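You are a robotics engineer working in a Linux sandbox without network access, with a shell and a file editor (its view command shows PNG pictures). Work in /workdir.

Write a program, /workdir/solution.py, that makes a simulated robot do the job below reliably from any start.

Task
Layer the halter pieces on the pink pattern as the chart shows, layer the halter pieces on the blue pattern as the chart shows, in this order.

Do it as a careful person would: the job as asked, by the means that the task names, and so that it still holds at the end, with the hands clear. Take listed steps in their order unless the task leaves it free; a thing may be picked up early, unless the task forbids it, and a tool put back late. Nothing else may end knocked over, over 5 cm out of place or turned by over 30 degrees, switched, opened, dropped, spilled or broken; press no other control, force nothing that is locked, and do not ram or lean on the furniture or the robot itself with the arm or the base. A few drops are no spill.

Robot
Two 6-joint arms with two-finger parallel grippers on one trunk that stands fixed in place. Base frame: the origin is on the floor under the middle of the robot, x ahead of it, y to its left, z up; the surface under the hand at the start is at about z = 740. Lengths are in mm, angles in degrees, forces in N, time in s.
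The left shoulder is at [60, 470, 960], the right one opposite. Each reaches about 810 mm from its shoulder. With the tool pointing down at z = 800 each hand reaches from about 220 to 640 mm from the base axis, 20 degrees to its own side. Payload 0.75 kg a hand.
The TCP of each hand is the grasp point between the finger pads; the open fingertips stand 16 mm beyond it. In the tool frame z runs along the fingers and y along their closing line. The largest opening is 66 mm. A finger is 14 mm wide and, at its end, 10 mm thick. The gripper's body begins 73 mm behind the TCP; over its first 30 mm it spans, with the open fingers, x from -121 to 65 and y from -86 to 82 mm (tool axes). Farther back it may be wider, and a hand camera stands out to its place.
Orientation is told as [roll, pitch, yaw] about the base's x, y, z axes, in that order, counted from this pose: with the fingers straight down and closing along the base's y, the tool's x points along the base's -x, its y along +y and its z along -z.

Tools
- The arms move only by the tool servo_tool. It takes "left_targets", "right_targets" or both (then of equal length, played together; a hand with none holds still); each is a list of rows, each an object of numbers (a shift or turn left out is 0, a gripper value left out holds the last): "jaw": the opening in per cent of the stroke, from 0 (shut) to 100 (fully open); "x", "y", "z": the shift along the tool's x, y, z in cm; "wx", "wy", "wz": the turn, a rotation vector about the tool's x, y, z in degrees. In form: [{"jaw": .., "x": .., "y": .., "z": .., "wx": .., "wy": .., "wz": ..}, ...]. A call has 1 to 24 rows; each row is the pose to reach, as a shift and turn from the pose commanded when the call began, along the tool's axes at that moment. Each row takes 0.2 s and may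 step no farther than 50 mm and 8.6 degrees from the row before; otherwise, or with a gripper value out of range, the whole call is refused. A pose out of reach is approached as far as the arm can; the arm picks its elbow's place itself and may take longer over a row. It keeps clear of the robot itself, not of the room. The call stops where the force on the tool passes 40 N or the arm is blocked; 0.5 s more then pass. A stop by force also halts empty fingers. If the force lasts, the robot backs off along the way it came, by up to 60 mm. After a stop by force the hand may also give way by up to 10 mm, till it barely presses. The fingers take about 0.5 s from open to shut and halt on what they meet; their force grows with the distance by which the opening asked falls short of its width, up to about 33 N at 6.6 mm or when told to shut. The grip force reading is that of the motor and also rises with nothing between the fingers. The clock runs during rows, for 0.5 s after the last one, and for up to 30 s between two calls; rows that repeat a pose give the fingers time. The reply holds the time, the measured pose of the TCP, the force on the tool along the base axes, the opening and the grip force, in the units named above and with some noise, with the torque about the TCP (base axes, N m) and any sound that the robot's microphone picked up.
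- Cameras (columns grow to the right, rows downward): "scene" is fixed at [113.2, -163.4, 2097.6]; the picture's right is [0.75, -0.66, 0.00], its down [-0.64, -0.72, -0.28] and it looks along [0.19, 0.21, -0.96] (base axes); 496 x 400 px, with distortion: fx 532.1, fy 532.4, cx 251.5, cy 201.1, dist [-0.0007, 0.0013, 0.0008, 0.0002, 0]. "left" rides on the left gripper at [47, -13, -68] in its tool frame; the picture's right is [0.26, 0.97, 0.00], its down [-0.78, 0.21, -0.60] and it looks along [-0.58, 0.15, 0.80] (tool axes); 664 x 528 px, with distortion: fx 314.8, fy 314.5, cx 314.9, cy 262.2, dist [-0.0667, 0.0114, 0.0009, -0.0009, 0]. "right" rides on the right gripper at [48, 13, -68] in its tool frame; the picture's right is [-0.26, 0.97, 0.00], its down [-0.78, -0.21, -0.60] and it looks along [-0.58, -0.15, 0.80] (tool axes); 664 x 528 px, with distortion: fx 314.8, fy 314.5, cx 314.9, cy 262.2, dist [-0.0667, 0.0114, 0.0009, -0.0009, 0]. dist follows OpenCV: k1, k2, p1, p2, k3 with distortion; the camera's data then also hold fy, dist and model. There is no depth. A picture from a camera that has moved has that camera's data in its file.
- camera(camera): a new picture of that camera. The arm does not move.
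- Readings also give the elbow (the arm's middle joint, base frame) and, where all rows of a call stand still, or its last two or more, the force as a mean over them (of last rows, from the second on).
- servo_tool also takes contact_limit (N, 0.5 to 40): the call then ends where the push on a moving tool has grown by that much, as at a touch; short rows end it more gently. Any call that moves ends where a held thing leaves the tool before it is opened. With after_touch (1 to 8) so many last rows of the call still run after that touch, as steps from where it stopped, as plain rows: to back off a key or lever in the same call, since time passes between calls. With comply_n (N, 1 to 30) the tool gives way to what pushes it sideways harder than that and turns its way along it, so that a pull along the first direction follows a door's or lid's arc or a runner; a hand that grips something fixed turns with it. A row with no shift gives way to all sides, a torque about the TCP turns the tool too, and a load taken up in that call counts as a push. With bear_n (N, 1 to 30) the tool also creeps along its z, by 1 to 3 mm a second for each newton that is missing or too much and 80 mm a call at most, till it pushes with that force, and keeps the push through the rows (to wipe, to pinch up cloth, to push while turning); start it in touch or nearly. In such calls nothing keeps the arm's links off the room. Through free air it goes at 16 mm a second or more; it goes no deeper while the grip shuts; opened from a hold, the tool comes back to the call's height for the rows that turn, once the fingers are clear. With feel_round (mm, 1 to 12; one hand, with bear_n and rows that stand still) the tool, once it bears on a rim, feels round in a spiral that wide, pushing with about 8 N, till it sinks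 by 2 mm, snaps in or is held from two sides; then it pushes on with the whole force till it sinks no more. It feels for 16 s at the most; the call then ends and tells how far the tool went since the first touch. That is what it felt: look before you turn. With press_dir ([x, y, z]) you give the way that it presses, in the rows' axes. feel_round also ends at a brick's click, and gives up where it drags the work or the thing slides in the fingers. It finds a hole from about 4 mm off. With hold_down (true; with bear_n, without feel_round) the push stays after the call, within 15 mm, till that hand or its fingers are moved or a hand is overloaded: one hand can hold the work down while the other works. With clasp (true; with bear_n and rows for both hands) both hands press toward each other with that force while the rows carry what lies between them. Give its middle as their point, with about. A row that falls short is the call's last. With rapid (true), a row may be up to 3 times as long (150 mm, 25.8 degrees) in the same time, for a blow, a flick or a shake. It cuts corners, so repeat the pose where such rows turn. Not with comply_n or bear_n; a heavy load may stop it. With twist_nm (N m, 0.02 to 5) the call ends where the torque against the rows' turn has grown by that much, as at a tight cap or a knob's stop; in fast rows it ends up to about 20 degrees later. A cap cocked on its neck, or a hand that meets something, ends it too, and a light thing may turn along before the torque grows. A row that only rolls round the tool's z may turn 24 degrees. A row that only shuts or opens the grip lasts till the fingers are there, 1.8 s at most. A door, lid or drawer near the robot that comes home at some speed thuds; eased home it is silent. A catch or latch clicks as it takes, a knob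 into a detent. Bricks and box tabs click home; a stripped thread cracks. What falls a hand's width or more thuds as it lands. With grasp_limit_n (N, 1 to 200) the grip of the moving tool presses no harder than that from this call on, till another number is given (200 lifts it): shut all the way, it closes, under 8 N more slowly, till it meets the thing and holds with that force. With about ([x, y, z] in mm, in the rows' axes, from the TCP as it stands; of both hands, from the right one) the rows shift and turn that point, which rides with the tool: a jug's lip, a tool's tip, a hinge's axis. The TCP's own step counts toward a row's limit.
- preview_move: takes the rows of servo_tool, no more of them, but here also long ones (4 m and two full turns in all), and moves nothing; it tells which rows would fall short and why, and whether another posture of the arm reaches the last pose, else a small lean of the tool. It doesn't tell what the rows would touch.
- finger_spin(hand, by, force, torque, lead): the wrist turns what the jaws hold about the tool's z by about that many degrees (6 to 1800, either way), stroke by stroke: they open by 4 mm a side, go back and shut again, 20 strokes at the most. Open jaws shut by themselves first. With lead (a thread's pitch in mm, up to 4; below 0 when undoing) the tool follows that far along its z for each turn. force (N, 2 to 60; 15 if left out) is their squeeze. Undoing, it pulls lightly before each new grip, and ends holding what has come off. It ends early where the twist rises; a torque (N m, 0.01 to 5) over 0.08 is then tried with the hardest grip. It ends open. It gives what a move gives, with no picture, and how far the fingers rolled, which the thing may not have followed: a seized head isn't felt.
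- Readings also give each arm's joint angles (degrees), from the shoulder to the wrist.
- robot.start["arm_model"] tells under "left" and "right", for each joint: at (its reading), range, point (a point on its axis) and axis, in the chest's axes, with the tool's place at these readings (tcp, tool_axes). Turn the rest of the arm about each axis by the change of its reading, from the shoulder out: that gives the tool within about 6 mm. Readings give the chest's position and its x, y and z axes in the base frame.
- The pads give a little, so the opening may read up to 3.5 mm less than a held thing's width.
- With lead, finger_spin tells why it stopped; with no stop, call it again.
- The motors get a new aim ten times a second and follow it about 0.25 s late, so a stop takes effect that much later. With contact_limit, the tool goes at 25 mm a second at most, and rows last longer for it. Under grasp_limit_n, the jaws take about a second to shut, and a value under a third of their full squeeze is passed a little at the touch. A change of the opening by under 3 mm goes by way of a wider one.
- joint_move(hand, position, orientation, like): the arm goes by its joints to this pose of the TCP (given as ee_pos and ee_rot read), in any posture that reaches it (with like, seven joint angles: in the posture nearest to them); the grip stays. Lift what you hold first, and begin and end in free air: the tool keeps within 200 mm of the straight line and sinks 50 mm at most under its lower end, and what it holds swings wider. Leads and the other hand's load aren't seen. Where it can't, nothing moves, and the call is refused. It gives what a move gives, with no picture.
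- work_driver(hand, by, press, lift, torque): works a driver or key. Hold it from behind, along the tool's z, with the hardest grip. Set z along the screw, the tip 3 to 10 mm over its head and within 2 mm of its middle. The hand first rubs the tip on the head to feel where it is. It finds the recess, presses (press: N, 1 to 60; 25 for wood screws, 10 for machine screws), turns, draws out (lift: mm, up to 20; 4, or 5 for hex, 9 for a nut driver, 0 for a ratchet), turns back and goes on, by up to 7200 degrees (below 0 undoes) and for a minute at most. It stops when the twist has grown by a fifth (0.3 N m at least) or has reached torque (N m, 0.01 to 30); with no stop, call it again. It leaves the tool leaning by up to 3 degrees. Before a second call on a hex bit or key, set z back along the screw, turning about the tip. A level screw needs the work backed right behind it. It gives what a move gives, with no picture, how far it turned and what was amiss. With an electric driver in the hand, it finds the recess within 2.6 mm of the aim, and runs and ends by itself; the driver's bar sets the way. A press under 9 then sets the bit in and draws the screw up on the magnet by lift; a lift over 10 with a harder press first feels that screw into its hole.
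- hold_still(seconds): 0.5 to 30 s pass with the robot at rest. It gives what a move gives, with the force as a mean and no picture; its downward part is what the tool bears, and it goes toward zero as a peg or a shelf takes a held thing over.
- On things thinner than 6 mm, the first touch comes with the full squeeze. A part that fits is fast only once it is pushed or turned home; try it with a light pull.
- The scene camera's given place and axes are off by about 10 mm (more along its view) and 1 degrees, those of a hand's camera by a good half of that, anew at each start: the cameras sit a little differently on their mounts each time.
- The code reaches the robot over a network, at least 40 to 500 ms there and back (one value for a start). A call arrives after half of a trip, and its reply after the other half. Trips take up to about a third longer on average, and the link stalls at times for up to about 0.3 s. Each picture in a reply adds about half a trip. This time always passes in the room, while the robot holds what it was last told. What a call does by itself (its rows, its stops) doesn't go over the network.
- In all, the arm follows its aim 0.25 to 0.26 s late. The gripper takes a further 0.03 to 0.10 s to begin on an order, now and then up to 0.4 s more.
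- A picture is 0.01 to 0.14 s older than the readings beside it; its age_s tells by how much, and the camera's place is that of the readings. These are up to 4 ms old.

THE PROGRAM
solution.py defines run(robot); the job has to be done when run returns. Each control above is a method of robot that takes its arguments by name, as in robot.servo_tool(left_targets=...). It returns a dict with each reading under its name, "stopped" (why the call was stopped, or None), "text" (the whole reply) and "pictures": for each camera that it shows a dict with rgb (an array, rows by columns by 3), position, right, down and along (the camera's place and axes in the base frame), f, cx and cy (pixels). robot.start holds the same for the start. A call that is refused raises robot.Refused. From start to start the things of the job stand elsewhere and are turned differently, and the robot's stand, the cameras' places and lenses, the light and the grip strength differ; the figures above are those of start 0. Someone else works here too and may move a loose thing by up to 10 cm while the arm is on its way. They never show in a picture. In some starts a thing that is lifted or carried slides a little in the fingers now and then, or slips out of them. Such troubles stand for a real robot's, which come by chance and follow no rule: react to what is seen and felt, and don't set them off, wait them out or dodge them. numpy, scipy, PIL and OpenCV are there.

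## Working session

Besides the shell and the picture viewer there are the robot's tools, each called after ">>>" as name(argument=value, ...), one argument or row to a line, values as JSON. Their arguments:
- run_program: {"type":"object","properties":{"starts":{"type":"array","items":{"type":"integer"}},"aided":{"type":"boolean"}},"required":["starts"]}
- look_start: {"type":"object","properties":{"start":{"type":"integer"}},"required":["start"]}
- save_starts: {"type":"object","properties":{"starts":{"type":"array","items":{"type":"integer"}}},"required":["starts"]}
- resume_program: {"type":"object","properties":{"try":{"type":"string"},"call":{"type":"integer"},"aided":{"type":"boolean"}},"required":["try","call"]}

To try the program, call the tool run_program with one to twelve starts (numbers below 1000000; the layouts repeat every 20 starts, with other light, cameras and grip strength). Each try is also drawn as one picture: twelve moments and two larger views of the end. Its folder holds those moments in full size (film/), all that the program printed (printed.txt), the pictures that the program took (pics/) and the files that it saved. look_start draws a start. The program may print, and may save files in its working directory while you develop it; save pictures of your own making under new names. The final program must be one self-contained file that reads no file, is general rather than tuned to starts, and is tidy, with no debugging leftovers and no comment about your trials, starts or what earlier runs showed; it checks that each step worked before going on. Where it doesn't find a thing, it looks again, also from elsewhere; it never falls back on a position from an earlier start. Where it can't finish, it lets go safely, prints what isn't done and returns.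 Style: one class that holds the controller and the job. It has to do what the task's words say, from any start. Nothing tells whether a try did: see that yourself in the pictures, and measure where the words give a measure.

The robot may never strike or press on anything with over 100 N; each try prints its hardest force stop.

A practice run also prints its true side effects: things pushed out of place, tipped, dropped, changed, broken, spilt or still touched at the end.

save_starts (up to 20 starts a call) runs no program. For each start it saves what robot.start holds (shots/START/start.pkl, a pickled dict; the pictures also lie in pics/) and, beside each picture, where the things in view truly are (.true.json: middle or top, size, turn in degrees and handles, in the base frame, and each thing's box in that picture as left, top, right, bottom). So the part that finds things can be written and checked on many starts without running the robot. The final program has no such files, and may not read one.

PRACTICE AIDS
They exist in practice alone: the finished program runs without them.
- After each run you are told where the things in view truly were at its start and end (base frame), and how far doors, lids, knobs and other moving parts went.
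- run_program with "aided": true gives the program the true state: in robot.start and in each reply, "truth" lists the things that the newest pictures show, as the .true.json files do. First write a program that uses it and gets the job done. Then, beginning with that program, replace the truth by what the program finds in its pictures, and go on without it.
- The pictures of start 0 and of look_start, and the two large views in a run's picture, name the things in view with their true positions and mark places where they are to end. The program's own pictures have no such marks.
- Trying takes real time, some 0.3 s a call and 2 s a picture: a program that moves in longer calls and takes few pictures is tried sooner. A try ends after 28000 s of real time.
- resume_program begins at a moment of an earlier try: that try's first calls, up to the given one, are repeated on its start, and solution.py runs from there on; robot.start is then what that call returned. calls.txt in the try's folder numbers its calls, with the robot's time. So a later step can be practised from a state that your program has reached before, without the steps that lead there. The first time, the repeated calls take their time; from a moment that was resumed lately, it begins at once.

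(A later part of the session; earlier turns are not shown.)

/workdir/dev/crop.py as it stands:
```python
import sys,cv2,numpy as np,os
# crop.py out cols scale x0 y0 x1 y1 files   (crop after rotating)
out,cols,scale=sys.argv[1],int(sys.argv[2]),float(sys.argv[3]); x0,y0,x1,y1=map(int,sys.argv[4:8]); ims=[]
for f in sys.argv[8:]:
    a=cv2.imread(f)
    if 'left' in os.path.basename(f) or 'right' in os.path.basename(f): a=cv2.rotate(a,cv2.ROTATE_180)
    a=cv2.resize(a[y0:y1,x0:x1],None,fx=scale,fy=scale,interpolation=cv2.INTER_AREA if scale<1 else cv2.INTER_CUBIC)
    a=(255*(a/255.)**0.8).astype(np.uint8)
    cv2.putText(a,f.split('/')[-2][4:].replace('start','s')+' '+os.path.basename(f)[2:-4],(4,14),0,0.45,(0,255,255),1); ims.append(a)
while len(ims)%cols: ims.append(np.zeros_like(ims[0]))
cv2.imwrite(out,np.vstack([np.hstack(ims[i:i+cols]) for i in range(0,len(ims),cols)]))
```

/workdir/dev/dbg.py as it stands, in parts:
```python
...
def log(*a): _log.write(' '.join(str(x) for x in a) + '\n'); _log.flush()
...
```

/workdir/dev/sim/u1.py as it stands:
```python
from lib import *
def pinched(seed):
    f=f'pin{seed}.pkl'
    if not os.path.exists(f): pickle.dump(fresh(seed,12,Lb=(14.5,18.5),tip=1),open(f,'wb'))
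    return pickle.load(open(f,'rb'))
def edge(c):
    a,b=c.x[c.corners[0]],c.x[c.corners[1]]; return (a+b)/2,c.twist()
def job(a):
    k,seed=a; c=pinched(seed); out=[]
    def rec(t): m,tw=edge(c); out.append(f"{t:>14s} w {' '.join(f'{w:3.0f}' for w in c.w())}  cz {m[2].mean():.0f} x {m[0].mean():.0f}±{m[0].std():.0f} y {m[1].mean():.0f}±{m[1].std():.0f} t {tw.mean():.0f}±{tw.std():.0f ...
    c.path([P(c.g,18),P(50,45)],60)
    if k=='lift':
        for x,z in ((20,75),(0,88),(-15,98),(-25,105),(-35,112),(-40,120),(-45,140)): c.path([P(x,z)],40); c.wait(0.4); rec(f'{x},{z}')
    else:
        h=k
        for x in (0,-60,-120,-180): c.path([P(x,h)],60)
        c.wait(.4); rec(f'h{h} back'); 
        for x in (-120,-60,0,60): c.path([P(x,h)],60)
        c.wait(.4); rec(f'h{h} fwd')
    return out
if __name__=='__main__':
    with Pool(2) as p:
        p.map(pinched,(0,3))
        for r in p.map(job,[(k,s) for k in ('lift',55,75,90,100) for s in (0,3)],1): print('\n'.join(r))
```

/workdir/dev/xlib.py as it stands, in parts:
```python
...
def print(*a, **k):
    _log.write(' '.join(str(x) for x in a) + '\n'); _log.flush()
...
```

```bash
cd /workdir; for d in runs/028_start*; do echo == $d; grep -E "touch|stroke|PAT|gave|HANG|CONV" $d/log.txt | sed 's/the left hand was stopped: stopped in row//; s/ pat \[.*\] got/ got/; s/ pat .*//; s/touch r/r/; s/stroke //; s/\.0 / /g; s/, /,/g' | awk '/^ +r /{n=NF; printf "%s %s", $1, $2; for(i=5;i<=n;i++) if ($i ~ /\//) printf " %s",$i; printf " |"; next} {print}' | sed 's/hand \[.*\]//' | cut -c1-150; done
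```

```text
== runs/028_start0
PAT [[-5,-3],[-3,-11],[13,-5]] top 771
r 350 5.1/14 |   c2 roll 48 side 1 want [-12.9   5.3]  +0.7/4 +0.9/3 +0.8/3
PAT [[-13,-3],[-9,-3],[-4,-1]] top 764 got [-14.9   3.6]
r 386 5.6/8 5.5/9 5.5/10 5.8/12 |   c0 roll 48 side 1 want [12.6  2.9]  -0.5/5 -0.4/5 -0.5/5
PAT [[-1,2],[2,-1],[8,2]] top 764 got [9.4 3.3]
r 344 6.7/14 6.5/14 6.5/17 6.7/19 |   c2 roll 48 side -1 want [-7.5 -2.1]  -0.2/2 -0.2/3 -0.1/3
PAT [[-6,-4],[-2,-6],[1,-4]] top 763 got [-6.9 -3.9]
r 391 4.3/7 4.1/11 |   c0 roll 48 side 1 want [6.2 4.4]  +0.1/2 +0.4/4 +0.3/7
HANG
== runs/028_start1
PAT [[-2,-7],[-3,-11],[1,-9]] top 758
r 348 5.3/12 |   c1 roll 40 side 1 want [ 3. 11.]  +0.3/0 +0.3/1 +0.4/0
PAT [[-2,-4],[2,-2],[-1,0]] top 757 got [5.6 9.1]
r 444 6.1/8 6.1/8 5.9/10 5.9/11 5.9/12 |   c0 roll 48 side 1 want [1.6 4.1]  +0.6/1 -0.1/2
PAT [[4,-4],[7,-3],[4,-1]] top 757 got [ 5.4 -0.1]
r 347 5.5/14 |   c1 roll 40 side 1 want [-6.5  3.1]  +0.5/3 +0.6/4 +0.5/4
PAT [[3,-3],[6,-3],[3,-1]] top 757 got [-1.1 -0.1]
r 347 6.2/11 6.3/10 6.4/12 6.2/14 |   c1 roll 48 side 1 want [-5.5  3.1]  +0.2/-1 +0.3/-2 -0.0/-1
PAT [[2,-2],[6,1],[2,3]] top 757 got [0.1 1.8]
r 345 5.6/13 |   c1 roll 48 side -1 want [-6.1 -0.7]  +0.1/2 +0.4/2 +0.2/3
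PAT [[-1,0],[0,-2],[1,0]] top 757 got [-5.  -2.5]
CONVERGED
r 443 6.1/9 6.1/10 5.7/12 5.9/12 5.8/14 |   c0 roll 48 side 1 want [7.2 0.2]  +0.2/1 +0.1/3 +0.1/4
PAT [[3,-8],[6,-6],[2,-5]] top 757 got [ 9.9 -7. ]
r 413 1.0/6 0.6/5 -1.0/5 -1.2/8 -1.2/10 |   centre side 1 want [-6.1  5.6]  +0.2/2 +4.3/5 +4.6/6
HANG
== runs/028_start12
PAT [[-5,9],[-9,-8],[18,0]] top 771
r 352 4.9/13 |   c2 roll 48 side -1 want [-18.4  -0.3]  +0.7/4 +0.6/4 +0.6/5
PAT [[-18,1],[-18,-7],[1,-3]] top 768 got [-16.3  -2.2]
r 362 5.6/11 5.2/13 |   c0 roll 48 side -1 want [18.4 -0.7]  +0.3/4 +0.2/3 +0.2/3
PAT [[0,4],[1,-3],[19,0]] top 768 got [17.7  2.3]
r 353 5.5/13 5.3/13 5.0/16 |   c2 roll 48 side -1 want [-19.1  -0.4]  +0.6/7 +0.6/7 +0.9/7
PAT [[-8,-1],[-4,-1],[4,3]] top 767 got [-15.1   2.8]
r 370 5.2/8 5.1/8 5.1/9 5.2/13 |   c0 roll 40 side 1 want [8.4 0.9]  -0.1/3 -0.3/5 -0.2/5
PAT [[-3,1],[1,0],[10,3]] top 767 got [5.2 1.2]
r 347 4.9/10 |   c2 roll 40 side -1 want [-10.1  -3.4]  +0.1/5 +0.2/5 +0.5/5
PAT [[-9,-4],[-3,-1],[3,2]] top 767 got [-7.6 -0.8]
r 371 5.7/15 5.8/15 |   c0 roll 48 side 1 want [9.1 3.7]  -0.0/2 -0.2/2 -0.1/2
PAT [[1,-1],[6,1],[13,4]] top 767 got [10.1  2.1]
r 331 2.6/5 1.3/5 0.9/6 0.8/6 0.3/9 |   centre side -1 want [-12.8  -3.7]  +0.3/1 +0.2/2 +0.4/2
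PAT [[-11,-8],[3,0],[-2,3]] top 766 got [-14.9   0.3]
r 326 1.5/6 1.0/6 0.3/6 0.1/8 0.0/9 |   centre side 1 want [10.6  8.3]  +0.1/1 -0.1/0 +0.2/2
PAT [[-2,-6],[13,8],[4,11]] top 766 got [8.1 2.3]
== runs/028_start15
PAT [[-6,8],[-13,-12],[8,-9]] top 758
r 305 5.3/12 5.3/12 5.3/13 4.9/14 |   c1 roll 48 side 1 want [13.  12.1]  +0.5/3 +0.5/3 +0.4/3
PAT [[8,7],[6,1],[12,3]] top 758 got [19.3 12.1]
r 380 5.7/12 |   c2 roll 48 side -1 want [-12.2  -3. ]  +0.5/4 +0.2/5 +0.4/5
PAT [[1,1],[4,1],[3,3]] top 758 got [-10.2   0.1]
r 375 5.3/13 |   c2 roll 48 side -1 want [-2.6 -2.9]  +0.2/2 +0.5/3
PAT [[-1,-2],[2,0],[0,2]] top 758 got [-2.6 -0. ]
CONVERGED
r 309 5.3/15 |   c1 roll 48 side -1 want [-10.3  -1.2]  +0.2/3 +0.3/4 +0.3/4
PAT [[-2,0],[0,0],[1,2]] top 758 got [-9.7 -1.3]
CONVERGED
r 410 5.8/12 5.9/13 5.7/14 |   c0 roll 48 side -1 want [ 7.7 -2.7]  +0.0/2 +0.4/2 +0.4/3
PAT [[5,2],[5,-2],[8,1]] top 757 got [11.7 -0.3]
r 379 5.1/10 |   c2 roll 40 side -1 want [-7.6 -0.5]  +0.4/2 +0.4/2 +0.5/2
PAT [[-2,-4],[3,0],[-2,3]] top 757 got [-9.6  2.3]
r 363 0.9/5 -0.8/5 -0.9/4 -1.9/7 -1.9/10 |gave up the left hand was stopped: stopped in ro
HANG
== runs/028_start2
PAT [[-3,-10],[-3,-11],[-3,-8]] top 759
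r 243 4.6/16 |   c1 roll 40 side 1 want [ 2.7 10.7]  +0.6/3 +0.5/3 +0.7/3
PAT [[0,-7],[4,-2],[-2,0]] top 758 got [6.8 8.7]
r 353 5.5/12 5.6/12 5.5/15 5.6/14 5.4/15 |   c0 roll 48 side 1 want [0.1 7.4]  +0.1/1 +0.1/2 +0.1/2
PAT [[5,1],[6,2],[4,4]] top 758 got [5.2 6.9]
r 308 5.2/12 |   c2 roll 40 side -1 want [-3.8 -4.4]  +0.5/3 +0.6/5
PAT [[2,0],[6,4],[1,6]] top 758 got [-3.4  1.3]
r 305 6.0/12 |   c2 roll 48 side -1 want [-0.7 -5.6]  +0.2/3 +0.3/4
PAT [[0,-2],[5,1],[-1,4]] top 758 got [-1.  -1.7]
r 243 5.4/16 |   c1 roll 40 side -1 want [-4.6 -1.3]  +0.4/2 +0.3/2
PAT [[-4,0],[-2,-1],[-3,1]] top 758 got [-6.3 -1.6]
r 347 5.6/11 5.6/11 5.4/13 |   c0 roll 48 side 1 want [3.8 0.2]  +0.0/2 -0.1/4
PAT [[-1,-1],[1,-2],[0,0]] top 758 got [ 3.4 -0.7]
CONVERGED
r 297 1.8/6 1.0/7 0.9/6 0.5/9 0.5/11 |   centre side -1 want [-3.6 -5.4]  -0.0/1 +0.4/1 +0.0/2
PAT [[6,-5],[8,-3],[6,-2]] top 757 got [ 1.6 -6.7]
r 301 0.4/7 0.3/6 -0.9/6 -1.1/8 -1.2/12 |   centre side 1 want [-7.9  3.5]  +3.0/3 +2.6/3 +2.5/4
PAT [[-13,10],[13,-2],[-7,7]] top 775 got [ 6.9 -0. ]
== runs/028_start3
PAT [[-3,-6],[2,-7],[13,2]] top 775
r 436 6.7/14 |   c2 roll 48 side -1 want [-12.5  -2.2]  +0.3/5 +0.4/5 +0.8/5
PAT [[-11,-11],[-1,-7],[-2,1]] top 775 got [-15.3  -1. ]
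r 447 5.1/10 5.3/12 5.1/13 |   c0 roll 40 side 1 want [10.7 11.1]  -0.1/6 +0.6/5 +0.4/3
PAT [[0,-1],[4,-5],[10,1]] top 771 got [10.7  9.9]
r 436 6.7/11 6.6/12 6.6/13 |   c2 roll 48 side -1 want [-10.   -0.7]  +0.4/4 +0.1/5 +0.4/6
PAT [[-5,-2],[3,-4],[1,3]] top 769 got [-8.9  2.2]
r 446 5.2/9 |   c0 roll 40 side 1 want [4.7 2.5]  +0.3/2 +0.2/3
PAT [[-2,0],[5,-2],[4,4]] top 768 got [2.5 2.4]
r 431 5.7/11 5.7/12 5.6/13 5.5/14 |   c2 roll 40 side -1 want [-3.7 -3.7]  +0.1/3 -0.0/4
PAT [[-4,-3],[3,-6],[4,4]] top 767 got [0.6 0.2]
r 352 6.1/9 6.0/11 5.9/13 5.8/16 |   c1 roll 48 side 1 want [-2.8  5.9]  +0.7/1 -0.1/1 +0.7/2
PAT [[-3,-1],[5,-1],[3,7]] top 764 got [2.3 4.3]
r 406 1.8/5 1.0/6 0.7/6 0.5/8 0.4/9 |   centre side -1 want [-2.6 -6.9]  +0.0/1 +0.1/2 -0.0/2
PAT [[0,-11],[8,-10],[3,-4]] top 763 got [ -0.1 -10.2]
r 414 2.6/5 0.8/5 0.1/5 -1.2/9 -1.2/10 |gave up the left hand was stopped: stopped in ro
HANG
== runs/028_start4
PAT [[-3,-5],[-2,-8],[0,-7]] top 758
r 350 5.0/12 4.7/14 4.8/14 |   c1 roll 40 side 1 want [2.1 8.3]  +0.5/2 +0.6/2 +0.8/3
PAT [[1,-7],[5,-5],[1,-3]] top 758 got [7.1 3.3]
r 351 6.1/10 6.2/11 6.4/10 6.1/13 5.9/13 |   c1 roll 48 side 1 want [-4.6  5.1]  +0.5/-1 +0.3/-1 +0.5/-2
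PAT [[-3,-2],[2,0],[-2,2]] top 758 got [-2.6  4.1]
r 446 5.2/10 5.2/11 5.1/13 |   c0 roll 40 side 1 want [2.8 2.3]  +0.1/1 +0.1/3
PAT [[4,-7],[8,-3],[3,0]] top 758 got [ 6.6 -3.8]
r 352 6.0/10 6.0/13 5.9/11 6.1/13 6.0/14 |   c1 roll 48 side 1 want [-8.5  2.6]  +0.3/-1 +0.5/-1 +0.1/0
PAT [[-2,0],[1,0],[-1,2]] top 758 got [-7.   1.9]
CONVERGED
r 430 5.9/10 |   c2 roll 48 side -1 want [-0.9 -8.8]  -0.1/2 -0.2/3 -0.1/4
PAT [[2,0],[6,1],[3,2]] top 757 got [ 1.6 -6.2]
r 350 5.7/12 5.6/13 |   c1 roll 48 side -1 want [-5.7 -0.7]  -0.1/2 +0.1/4
PAT [[2,-1],[3,-3],[4,-2]] top 757 got [-2.6 -4.1]
r 411 -0.1/4 -0.5/5 -1.7/4 -1.7/7 -1.7/9 |   centre side 1 want [-3.2  3. ]  -0.0/2 +4.8/6
HANG
```

```bash
cd /workdir; python - <<'E'
import glob,re
rows=[]
for d in sorted(glob.glob('runs/02[678]_start*')):
    L=open(d+'/log.txt').read().split('\n')
    for i,l in enumerate(L):
        if l.startswith('RESULT pink gold'):
            p=[x for x in L[:i] if x.startswith('  pinch')][-1]; t=[x for x in L[:i] if 'tow home' in x][-1]; se=[x for x in L[:i] if 'see plain' in x][-1]; r=[x for x in L[:i] if 'release miss' in x][-1]
            rows.append((float(re.search(r'top ([\d.]+)',l)[1]), d[6:], re.search(r'\[.*?\]',p)[0], re.search(r' o ([\d.]+)',p)[1], re.search(r'stops (\d)',p)[1], re.search(r'bend (\S+)',t)[1], re.search(r'fit (\S+)',se)[1], re.search(r'\[.*?\]',r)[0], re.search(r'true (\[.*?\])',l)[1]))
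for r in sorted(rows): print(*r)
E
python dev/crop.py tmp/a.png 4 0.75 130 150 560 528 $(for s in 028_start1 028_start2 028_start4 028_start15 028_start0 028_start12 028_start3 027_start5; do ls runs/$s/*release*.png | tail -1; done)
```

```text
756.0 26_start5 [-6.3  3. ] 1.7 1 -47.6 0.97 [-0.7  2.  -1.9] [  2. -18.]
758.0 26_start15 [-5.3  1.5] 1.2 1 -48.9 0.97 [1.7 0.4 0. ] [ 2. -7.]
758.0 27_start4 [-4.4 -0. ] 1.5 0 -47.3 0.97 [1.  0.1 0.1] [-2. -5.]
758.0 28_start1 [-7.4  0.6] 1.8 1 -46.2 0.95 [-0.7 -0.9 -0. ] [-3. -8.]
758.0 28_start15 [-6.8  0.2] 1.5 1 -47.0 0.91 [ 0.8  2.  -0.2] [-3. -4.]
758.0 28_start4 [-8.1  0.6] 1.7 1 -44.0 0.93 [-0.2 -0.1  0.3] [-2. -6.]
759.0 27_start6 [-6.7 -0.3] 1.5 1 -47.8 0.92 [-1.3 -0.7 -0.1] [-4. -7.]
759.0 28_start2 [-6.5  1.2] 1.8 1 -49.5 0.97 [ 1.4  0.6 -0.1] [-4. -8.]
766.0 26_start1 [-7.2  1.2] 1.3 1 -46.8 0.96 [-1.   1.3 -1.3] [ 0. -4.]
770.0 26_start3 [-6.8  0.4] 1.5 1 -50.8 0.93 [-0.8 -0.9 -0.2] [-1. -1.]
770.0 26_start4 [-7.9  1.1] 1.9 1 -48.3 0.98 [ 0.6  0.6 -0.2] [ 1. -2.]
770.0 27_start3 [-8. -1.] 1.6 1 -50.4 0.98 [-0.9 -0.3 -0.3] [-1. -3.]
771.0 26_start2 [-6.5  0.5] 1.4 1 -51.1 0.96 [ 1.4  0.4 -0.2] [2. 0.]
771.0 27_start15 [-7.3  0.2] 1.3 1 -55.0 0.96 [-0.3  1.8 -1. ] [ 1. -5.]
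771.0 27_start5 [-7.5 -0.8] 1.6 1 -49.8 0.98 [ 0.9  0.3 -0.7] [ 0. -2.]
771.0 28_start0 [-7.7  1.6] 1.6 1 -46.6 0.90 [0.2 1.9 0.5] [-1. -3.]
771.0 28_start12 [-5.6  0.9] 1.6 0 -37.1 0.97 [ 0.7 -0.4  0.8] [-1.  2.]
772.0 27_start2 [-7.1  2.3] 1.9 1 -48.6 0.97 [ 0.2  1.2 -0.3] [ 4. -6.]
774.0 26_start0 [-6.6 -0.7] 1.4 0 -48.1 0.97 [-0.1  0.7 -0.5] [ 2. -5.]
774.0 27_start1 [-7.1  2. ] 2.0 0 -44.6 0.71 [-0.2 -0.4 -0.2] [ 1. -3.]
774.0 27_start12 [-6.9  1.2] 1.5 1 -44.9 0.98 [ 0.5 -0.2 -0.3] [ 1. -2.]
774.0 27_start7 [-7.6 -0.6] 1.6 1 -47.1 0.96 [-0.6 -0.6 -0.7] [-4.  1.]
775.0 28_start3 [-6.1 -1.1] 1.4 1 -86.7 0.95 [-0.5 -0.6  0. ] [ 2. -1.]
777.0 26_start12 [-8.1  1.7] 1.7 0 -56.2 0.28 [2.9 0.  1.5] [ -6. -18.]
779.0 27_start0 [-7.5  1.8] 1.5 1 -47.7 0.97 [-0.3  1.3  0.7] [-1. -3.]
```

View /workdir/tmp/a.png

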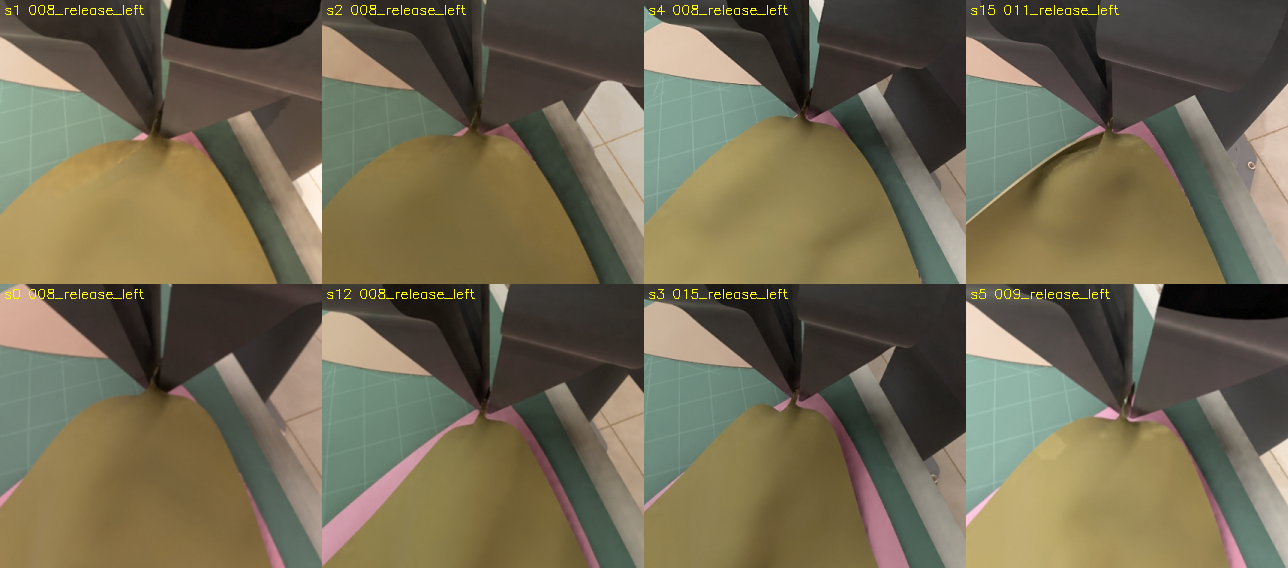

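```bash
cd /workdir/dev/sim; ls -lt | head -8; cat cloth.py lib.py v1.py | cut -c1-220
```

```text
total 1168
-rw-r--r-- 1 agent agent   1144 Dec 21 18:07 v1.py
-rw-r--r-- 1 agent agent   1546 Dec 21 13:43 u2.py
-rw-r--r-- 1 agent agent 112501 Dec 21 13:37 pin3.pkl
-rw-r--r-- 1 agent agent 112701 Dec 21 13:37 pin0.pkl
-rw-r--r-- 1 agent agent   1145 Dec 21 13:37 u1.py
-rw-r--r-- 1 agent agent   1085 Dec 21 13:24 t7.py
-rw-r--r-- 1 agent agent   2819 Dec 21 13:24 lib.py
import numpy as np, sys, cv2
sys.path.insert(0,'/workdir/dev')
from core import OUTLINE, rim, rotation
from scipy.spatial import Delaunay
from scipy import sparse
F=np.float32
def mesh(h=11.0, seed=0):
    rng=np.random.default_rng(seed); n=len(OUTLINE); ci=[0,11,n-11,n]; O=np.vstack([OUTLINE,OUTLINE[:1]]); B=[]
    for a,b in zip(ci[:-1],ci[1:]):
        P=O[a:b+1]; r=np.r_[0,np.cumsum(np.linalg.norm(np.diff(P,axis=0),axis=1))]; t=np.linspace(0,r[-1],int(round(r[-1]/(h*0.85)))+1)[:-1]
        B.append(np.c_[np.interp(t,r,P[:,0]),np.interp(t,r,P[:,1])])
    B=np.vstack(B); I=np.array([[(i+0.5*(j%2))*h,j*h*0.866] for i in range(-12,12) for j in range(-12,12)])
    a=rng.uniform(0,np.pi); I=(I+rng.uniform(0,h,2))@np.array([[np.cos(a),np.sin(a)],[-np.sin(a),np.cos(a)]])
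    I=np.array([p for p in I if cv2.pointPolygonTest(OUTLINE.astype(F),tuple(map(float,p)),True)>0.55*h])
    V=np.vstack([B,I])
    for k in range(8):
        T=Delaunay(V).simplices; A=area(V,T); T=T[np.abs(A)>3]
        E=np.unique(np.sort(np.vstack([T[:,[0,1]],T[:,[1,2]],T[:,[2,0]]]),1),axis=0)
        if k<7:
            S=np.zeros_like(V); c=np.zeros(len(V))
            for p,q in (E.T,E.T[::-1]): np.add.at(S,p,V[q]); np.add.at(c,p,1)
            V[len(B):]=(S/c[:,None])[len(B):]
    T=np.where((area(V,T)>0)[:,None],T,T[:,::-1])
    return V,T,E,len(B)
def area(V,T):
    a,b=V[T[:,1]]-V[T[:,0]],V[T[:,2]]-V[T[:,0]]; return (a[:,0]*b[:,1]-a[:,1]*b[:,0])/2
def bending(V,T,tip):
    d={}; K=np.zeros((len(V),)*2); A=area(V,T)
    for t,tri in enumerate(T):
        for i in range(3): d.setdefault(tuple(sorted((tri[i],tri[(i+1)%3]))),[]).append((t,tri[(i+2)%3]))
    def cot(a,b): return a@b/abs(a[0]*b[1]-a[1]*b[0])
    for (i,j),o in d.items():
        if len(o)<2: continue
        (t0,k),(t1,l)=o; e0=V[j]-V[i]
        c01,c02,c03,c04=cot(e0,V[k]-V[i]),cot(e0,V[l]-V[i]),cot(-e0,V[k]-V[j]),cot(-e0,V[l]-V[j])
        v=np.array([c03+c04,c01+c02,-c01-c03,-c02-c04]); ix=[i,j,k,l]; K[np.ix_(ix,ix)]+=np.outer(v,v)/(A[t0]+A[t1])*(1+tip*np.exp(-(np.linalg.norm((V[i]+V[j])/2-[75,0])/28)**2))
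    return K
G=9810.
class Cloth:
    """x: (n, 3, batch). Lb: bending length; apex +x."""
    def __init__(s,Lb,mu,h=11.0,seed=0,air=1.5,c=9000.,dt=5e-4,tip=3):
        s.V,s.T,s.E,s.nb=mesh(h,seed); n=len(s.V); s.Lb=np.asarray(Lb,float); s.B=len(s.Lb); s.mu=np.broadcast_to(mu,s.B).astype(F); s.dt=dt; s.air=air
        m=area(s.V,s.T).sum()/n
        s.K=sparse.csr_matrix((bending(s.V,s.T,tip)/m).astype(F)); s.kb=(G*s.Lb**3).astype(F)
        ne=len(s.E); s.D=sparse.csr_matrix((np.r_[np.ones(ne),-np.ones(ne)].astype(F),(np.r_[np.arange(ne),np.arange(ne)],s.E.T.ravel()))); s.Dt=s.D.T.tocsr()
        s.L=np.linalg.norm(s.D@s.V,axis=1).astype(F)[:,None]; s.ks=F(c*c/m)
        s.x=np.zeros((n,3,s.B),F); s.x[:,:2]=s.V[:,:,None]; s.v=s.x*0; s.held=np.zeros((n,s.B),bool); s.prev=None
        s.corners=[int(np.argmin(np.linalg.norm(s.V-p,axis=1))) for p in ([-63,73],[-63,-73],[-75,0],[75,0])]; s.floor=None
    def step(s):
        n=len(s.V); X=s.x.reshape(n,-1); e=(s.D@X).reshape(-1,3,s.B); l=np.sqrt((e*e).sum(1))
        if s.prev is None: s.prev=l
        f=s.ks*((l-s.L)+F(0.25)*(l-s.prev))/l; s.prev=l
        a=(s.Dt@(e*f[:,None]).reshape(len(e),-1)).reshape(n,3,-1)+(s.K@(X+F(1e-4)*s.v.reshape(n,-1))).reshape(n,3,-1)*s.kb
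        v=s.v; v*=F(1-s.air*s.dt); v-=a*F(s.dt); v[:,2]-=F(G*s.dt)
        j=np.maximum(-(s.x[:,2]/F(s.dt)+v[:,2]),0); v[:,2]+=j
        t=np.sqrt(v[:,0]**2+v[:,1]**2)+F(1e-6); k=np.maximum(1-s.mu*j/t,0); v[:,0]*=k; v[:,1]*=k
        s.x+=v*F(s.dt)
    def pinch(s,at,yaw,tilt,half=7.0,fold=55):
        """at (B,2); yaw, tilt (B,) in degrees"""
        s.pose=np.c_[at,np.zeros(s.B),yaw,tilt,np.zeros(s.B)].astype(float); R=axes(s.pose); N=int(0.5/s.dt)
        def local(): return np.einsum('nib,bij->njb',s.x-s.pose[:,:3].T,R)
        p=local(); s.x[:,2]+=(1.5*np.exp(-(p[:,0]**2+p[:,1]**2)/150)).astype(F); pad=(np.abs(p[:,0])<8)&(np.abs(p[:,1])<30)
        for i in range(N+300):
            w=max(2.0,22*(1-i/N))/2; s.step(); p=local(); d=(np.clip(p[:,1],-w,w)-p[:,1])*pad
            if i<N*0.6: s.v[:,2]+=(F(6*G*s.dt)*np.exp(-(p[:,1]**2)/30-np.maximum(np.abs(p[:,0])-10,0)**2/50)).astype(F)
            dd=(d[:,None]*R[:,:,1].T).astype(F); s.x+=dd; s.v+=dd/F(s.dt)*F(0.5); s.v*=F(0.995)
        s.held=pad; s.hi=np.nonzero(pad); s.loc=local()[s.hi[0],:,s.hi[1]]; s.aim=s.pose.copy(); s.mid=s.pose.copy()
    def go(s,pose,T):
        """pose: x y z yaw tilt roll; straight in T seconds, followed with a lag"""
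        pose=np.broadcast_to(pose,(s.B,6)); a0=s.aim.copy(); sub=20; N=max(1,int(round(T/s.dt/sub)))
        for i in range(N):
            s.aim=a0+(pose-a0)*(i+1)/N; k=s.dt*sub/0.07; s.mid+=(s.aim-s.mid)*k; s.pose=s.pose+(s.mid-s.pose)*k
            if s.hi is None:
                for _ in range(sub): s.step()
                continue
            tgt=(np.einsum('kij,kj->ki',axes(s.pose)[s.hi[1]],s.loc)+s.pose[s.hi[1],:3]).astype(F); cur=s.x[s.hi[0],:,s.hi[1]]; vel=(tgt-cur)/F(sub*s.dt)
            for q in range(sub):
                s.step(); s.x[s.hi[0],:,s.hi[1]]=cur+vel*F((q+1)*s.dt); s.v[s.hi[0],:,s.hi[1]]=vel
    def path(s,pts,speed=50):
        for p in pts:
            p=np.broadcast_to(p,(s.B,6)); d=np.abs(p-s.aim); s.go(p,max(np.linalg.norm(d[:,:3],axis=1).max()/speed,d[:,3:].max()/35,0.02))
    def wait(s,T): s.go(s.aim.copy(),T)
    def release(s): s.hi=None
    def w(s): return np.linalg.norm(s.x[s.corners[0]]-s.x[s.corners[1]],axis=0)
    def twist(s): d=s.x[s.corners[0]]-s.x[s.corners[1]]; return np.degrees(np.arctan2(-d[0],d[1]))
    def hang(s):
        c=s.x.mean(0)-s.pose[:,:3].T; b=(s.x[s.corners[0]]+s.x[s.corners[1]])/2-s.pose[:,:3].T
        return [f"w{w:.0f}/c{c[0,i]:+.0f},{c[2,i]:.0f}/b{b[0,i]:+.0f},{b[2,i]:.0f}/t{t:+.0f}" for i,(w,t) in enumerate(zip(s.w(),s.twist()))]
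    def draw(s,i,size=200,scale=0.95,view=(35,25),centre=None):
        a,e=np.radians(view); r=np.array([np.cos(a),np.sin(a),0]); f=np.array([-np.sin(a)*np.cos(e),np.cos(a)*np.cos(e),-np.sin(e)]); u=np.cross(r,f)
        x=s.x[:,:,i].astype(float); c=x.mean(0) if centre is None else centre; im=np.full((size,size,3),255,np.uint8)
        def P(p): return np.int32(np.c_[(p-c)@r,-(p-c)@u]*scale+size/2)
        sh=x*[1,1,0]
        for t in s.T: cv2.fillConvexPoly(im,P(sh[t]),(225,225,225))
        nrm=np.cross(x[s.T[:,1]]-x[s.T[:,0]],x[s.T[:,2]]-x[s.T[:,0]]); nrm/=np.linalg.norm(nrm,axis=1)[:,None]
        for k in np.argsort(-(x[s.T].mean(1)@f)):
            d=nrm[k]@f; cv2.fillConvexPoly(im,P(x[s.T[k]]),(np.array((90,160,230) if d<0 else (220,130,90))*(0.45+0.55*abs(d))).tolist())
        return im
def axes(pose):
    a=np.radians(pose[:,3:]); z=np.zeros(len(a))
    return rotation(np.c_[z,z,a[:,0]])@rotation(np.c_[z,a[:,1],z])@rotation(np.c_[a[:,2],z,z])
def sheet(ims,cols,out='/workdir/tmp/a.png'):
    ims=list(ims)
    while len(ims)%cols: ims.append(ims[0]*0)
    cv2.imwrite(out,np.vstack([np.hstack(ims[i:i+cols]) for i in range(0,len(ims),cols)]))
def P(x,z,y=0,yaw=0,tilt=0,roll=0): return np.stack(np.broadcast_arrays(x,y,z,yaw,tilt,roll),-1).astype(float)
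from cloth import *
import copy, time
from multiprocessing import Pool
def fresh(seed,B=24,Lb=(15.5,19.5),st=(4,9),cock=0,yaw=0,mu=(0.7,1.1),side=0.8,fold=55,c=9000,dt=4e-4,tip=3):
    rng=np.random.default_rng(seed); c=Cloth(np.linspace(*Lb,B),rng.uniform(*mu,B),seed=seed,dt=dt,c=c,tip=tip); c.g=75-rng.uniform(*st,B)
    c.pinch(np.c_[c.g,rng.normal(0,side,B)],rng.normal(0,2,B)+yaw,np.zeros(B)-cock,fold=fold); return c
def lift(c,**k): c.path([P(c.g,18,**k),P(c.g-30,45,**k),P(c.g-70,95,**k),P(c.g-80,150,**k)],70); c.wait(0.8)
def flat(c):
    """largest shortfall of the base's width and height of the wide part"""
    wide=c.V[:,0]<0; return (c.w()>139)&(c.x[wide,2].max(0)<12)
END=((104,0,46,0,0),(130,0,20,0,0),(144,0,5,0,0))
def play(c,pts,d=1,speed=50,frames=None,show=()):
    p=[P(a*d,z,y,yw,t,*r) for a,y,z,t,yw,*r in pts]; first=p[0].copy(); first[...,2]=150; c.path([first,p[0]],100); c.wait(0.4)
    for q in p:
        c.path([q],speed)
        if frames is not None: frames.append([c.draw(i,150,0.75) for i in show])
    c.wait(0.5)
    if frames is not None: frames.append([c.draw(i,150,0.75,(35,60)) for i in show])
import pickle, os
def take(c,ix):
    d=copy.copy(c); ix=np.asarray(ix); d.B=len(ix)
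    for k in ('Lb','mu','kb','g','pose','aim','mid'): setattr(d,k,getattr(c,k)[ix].copy())
    full=np.zeros(c.x.shape); full[c.hi[0],:,c.hi[1]]=c.loc
    for k in ('x','v','held','prev'): setattr(d,k,np.ascontiguousarray(getattr(c,k)[...,ix]))
    d.hi=np.nonzero(d.held); d.loc=full[...,ix][d.hi[0],:,d.hi[1]]; return d
def pool(seed):
    f=f'hang{seed}.pkl'
    if not os.path.exists(f):
        c=fresh(seed,32,Lb=(15,19),tip=1); lift(c); m=c.x.mean(0)-c.pose[:,:3].T
        ok=np.nonzero((m[0]<-17)&(np.abs(c.twist())<42)&(c.w()>72)&(c.w()<122))[0]; ok=ok[np.argsort(c.w()[ok])]; ok=ok[np.linspace(0,len(ok)-1,min(14,len(ok))).astype(int)] if len(ok) else [0]
        pickle.dump(take(c,ok),open(f,'wb'))
    return pickle.load(open(f,'rb'))
def trial(a):
    k,(speed,pts),seed=a; c=pool(seed); play(c,pts,-1 if k[0]=='F' else 1,speed); return ''.join('*' if f else '.' for f in flat(c))
def compare(S,seeds=(0,1)):
    with Pool(2) as p:
        p.map(pool,seeds); R=p.map(trial,[(k,v,s) for k,v in S.items() for s in seeds],1)
    for i,k in enumerate(S): r=' '.join(R[i*len(seeds):(i+1)*len(seeds)]); print(f'{k:10s}',r,r.count('*'))
def run2(a):
    k,f,seed=a; c=pool(seed); r=globals()['S2'][k](c); return ''.join('*' if x else '.' for x in (flat(c) if r is None else r))
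def compare2(S,seeds=(0,3)):
    globals()['S2']=S
    with Pool(2) as p: R=p.map(run2,[(k,0,s) for k in S for s in seeds],1)
    for i,k in enumerate(S): r=' '.join(R[i*len(seeds):(i+1)*len(seeds)]); print(f'{k:12s}',r,r.count('*'),flush=True)
def base(c): return ((c.x[c.corners[0]]+c.x[c.corners[1]])/2)[0]
from u1 import *
def pose(c,sel):
    V=c.V[sel]; out=[]
    for i in range(c.B):
        X=c.x[sel,:2,i]; a=V-V.mean(0); b=X-X.mean(0); th=np.arctan2((a[:,0]*b[:,1]-a[:,1]*b[:,0]).sum(),(a*b).sum())
        R=np.array([[np.cos(th),-np.sin(th)],[np.sin(th),np.cos(th)]]); out.append([*(X.mean(0)-R@V.mean(0)),np.degrees(th)])
    return np.array(out)
back=lambda h: np.interp(h,[5,10,25,50,75],[0,1,6,22,50])
def job(a):
    H,h,t,seed=a; c=pinched(seed); c=take(c,[0,2,4,6,8,11])
    c.path([P(c.g-back(H)*0.3,18),P(c.g-back(H),H)],60); c.path([P(c.g-back(H)+90,H,tilt=t)],70)
    c.path([P(c.g+95-back(z),z,tilt=t) for z in np.linspace(H,h,4)[1:]],50); c.wait(.4); p0=pose(c,c.V[:,0]<-25)
    c.release(); c.wait(0.8); p1=pose(c,c.V[:,0]<-25); L=c.x[c.corners[3],0]-c.x[c.corners[2],0]
    return f'H{H} h{h} t{t} top {np.round(c.x[:,2].max(0))} w {np.round(c.w())} L {np.round(L)} shift {np.round(p1[:,0]-p0[:,0])} at {np.round(p1[:,0]-95)}'
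if __name__=='__main__':
    with Pool(2) as p:
        for r in p.imap(job,[(H,h,t,0) for H,h in ((40,5),(60,5),(60,15),(60,25),(60,35),(60,50),(60,60)) for t in (0,-25,25)],1): print(r,flush=True)
```

```bash
cd /workdir; ls; ls dev dev/sim tmp | head -150; wc -l dev/p*.py; cat dev/mk.sh
```

```text
dev
pics
runs
shots
solution.py
start0
tmp
dev:
core.py
crop.py
dbg.py
e1.py
e10.py
e11.py
e12.py
e13.py
e14.py
e15.py
e16.py
e17.py
e18.py
e19.py
e2.py
e20.py
e21.py
e22.py
e23.py
e3.py
e4.py
e5.py
e6.py
e7.py
e8.py
e9.py
fake.py
final.py
kin0.py
lib0.py
mk.sh
mont.py
p1.py
p2.py
p3.py
p3_old.py
show.sh
sim
tab.py
vis0.py
wlib.py
xlib.py
ylib.py

dev/sim:
cloth.py
hang0.pkl
hang1.pkl
hang2.pkl
hang3.pkl
hang4.pkl
hang5.pkl
hang6.pkl
hang7.pkl
lib.py
pin0.pkl
pin3.pkl
t1.py
t2.py
t3.py
t4.py
t5.py
t6.py
t7.py
u1.py
u2.py
v1.py

tmp:
M.pkl
a.png
a1.png
a2.png
b.png
col.py
cv.py
e21t.py
e22t.py
lane.py
m0.png
m1.png
o0.txt
o16.txt
o2.txt
o3.txt
rimfit.py
t.py
t2.py
t3.py
v1.py
v2.py
w
w0
w1
w15
w16
w2
w3
  569 dev/p1.py
  218 dev/p2.py
  423 dev/p3.py
  359 dev/p3_old.py
 1569 total
cd /workdir; cat dev/p1.py dev/p2.py dev/p3.py > dev/final.py
if [ "$1" = final ]; then cp dev/final.py solution.py; else cat dev/final.py dev/dbg.py $1 > solution.py; fi
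```

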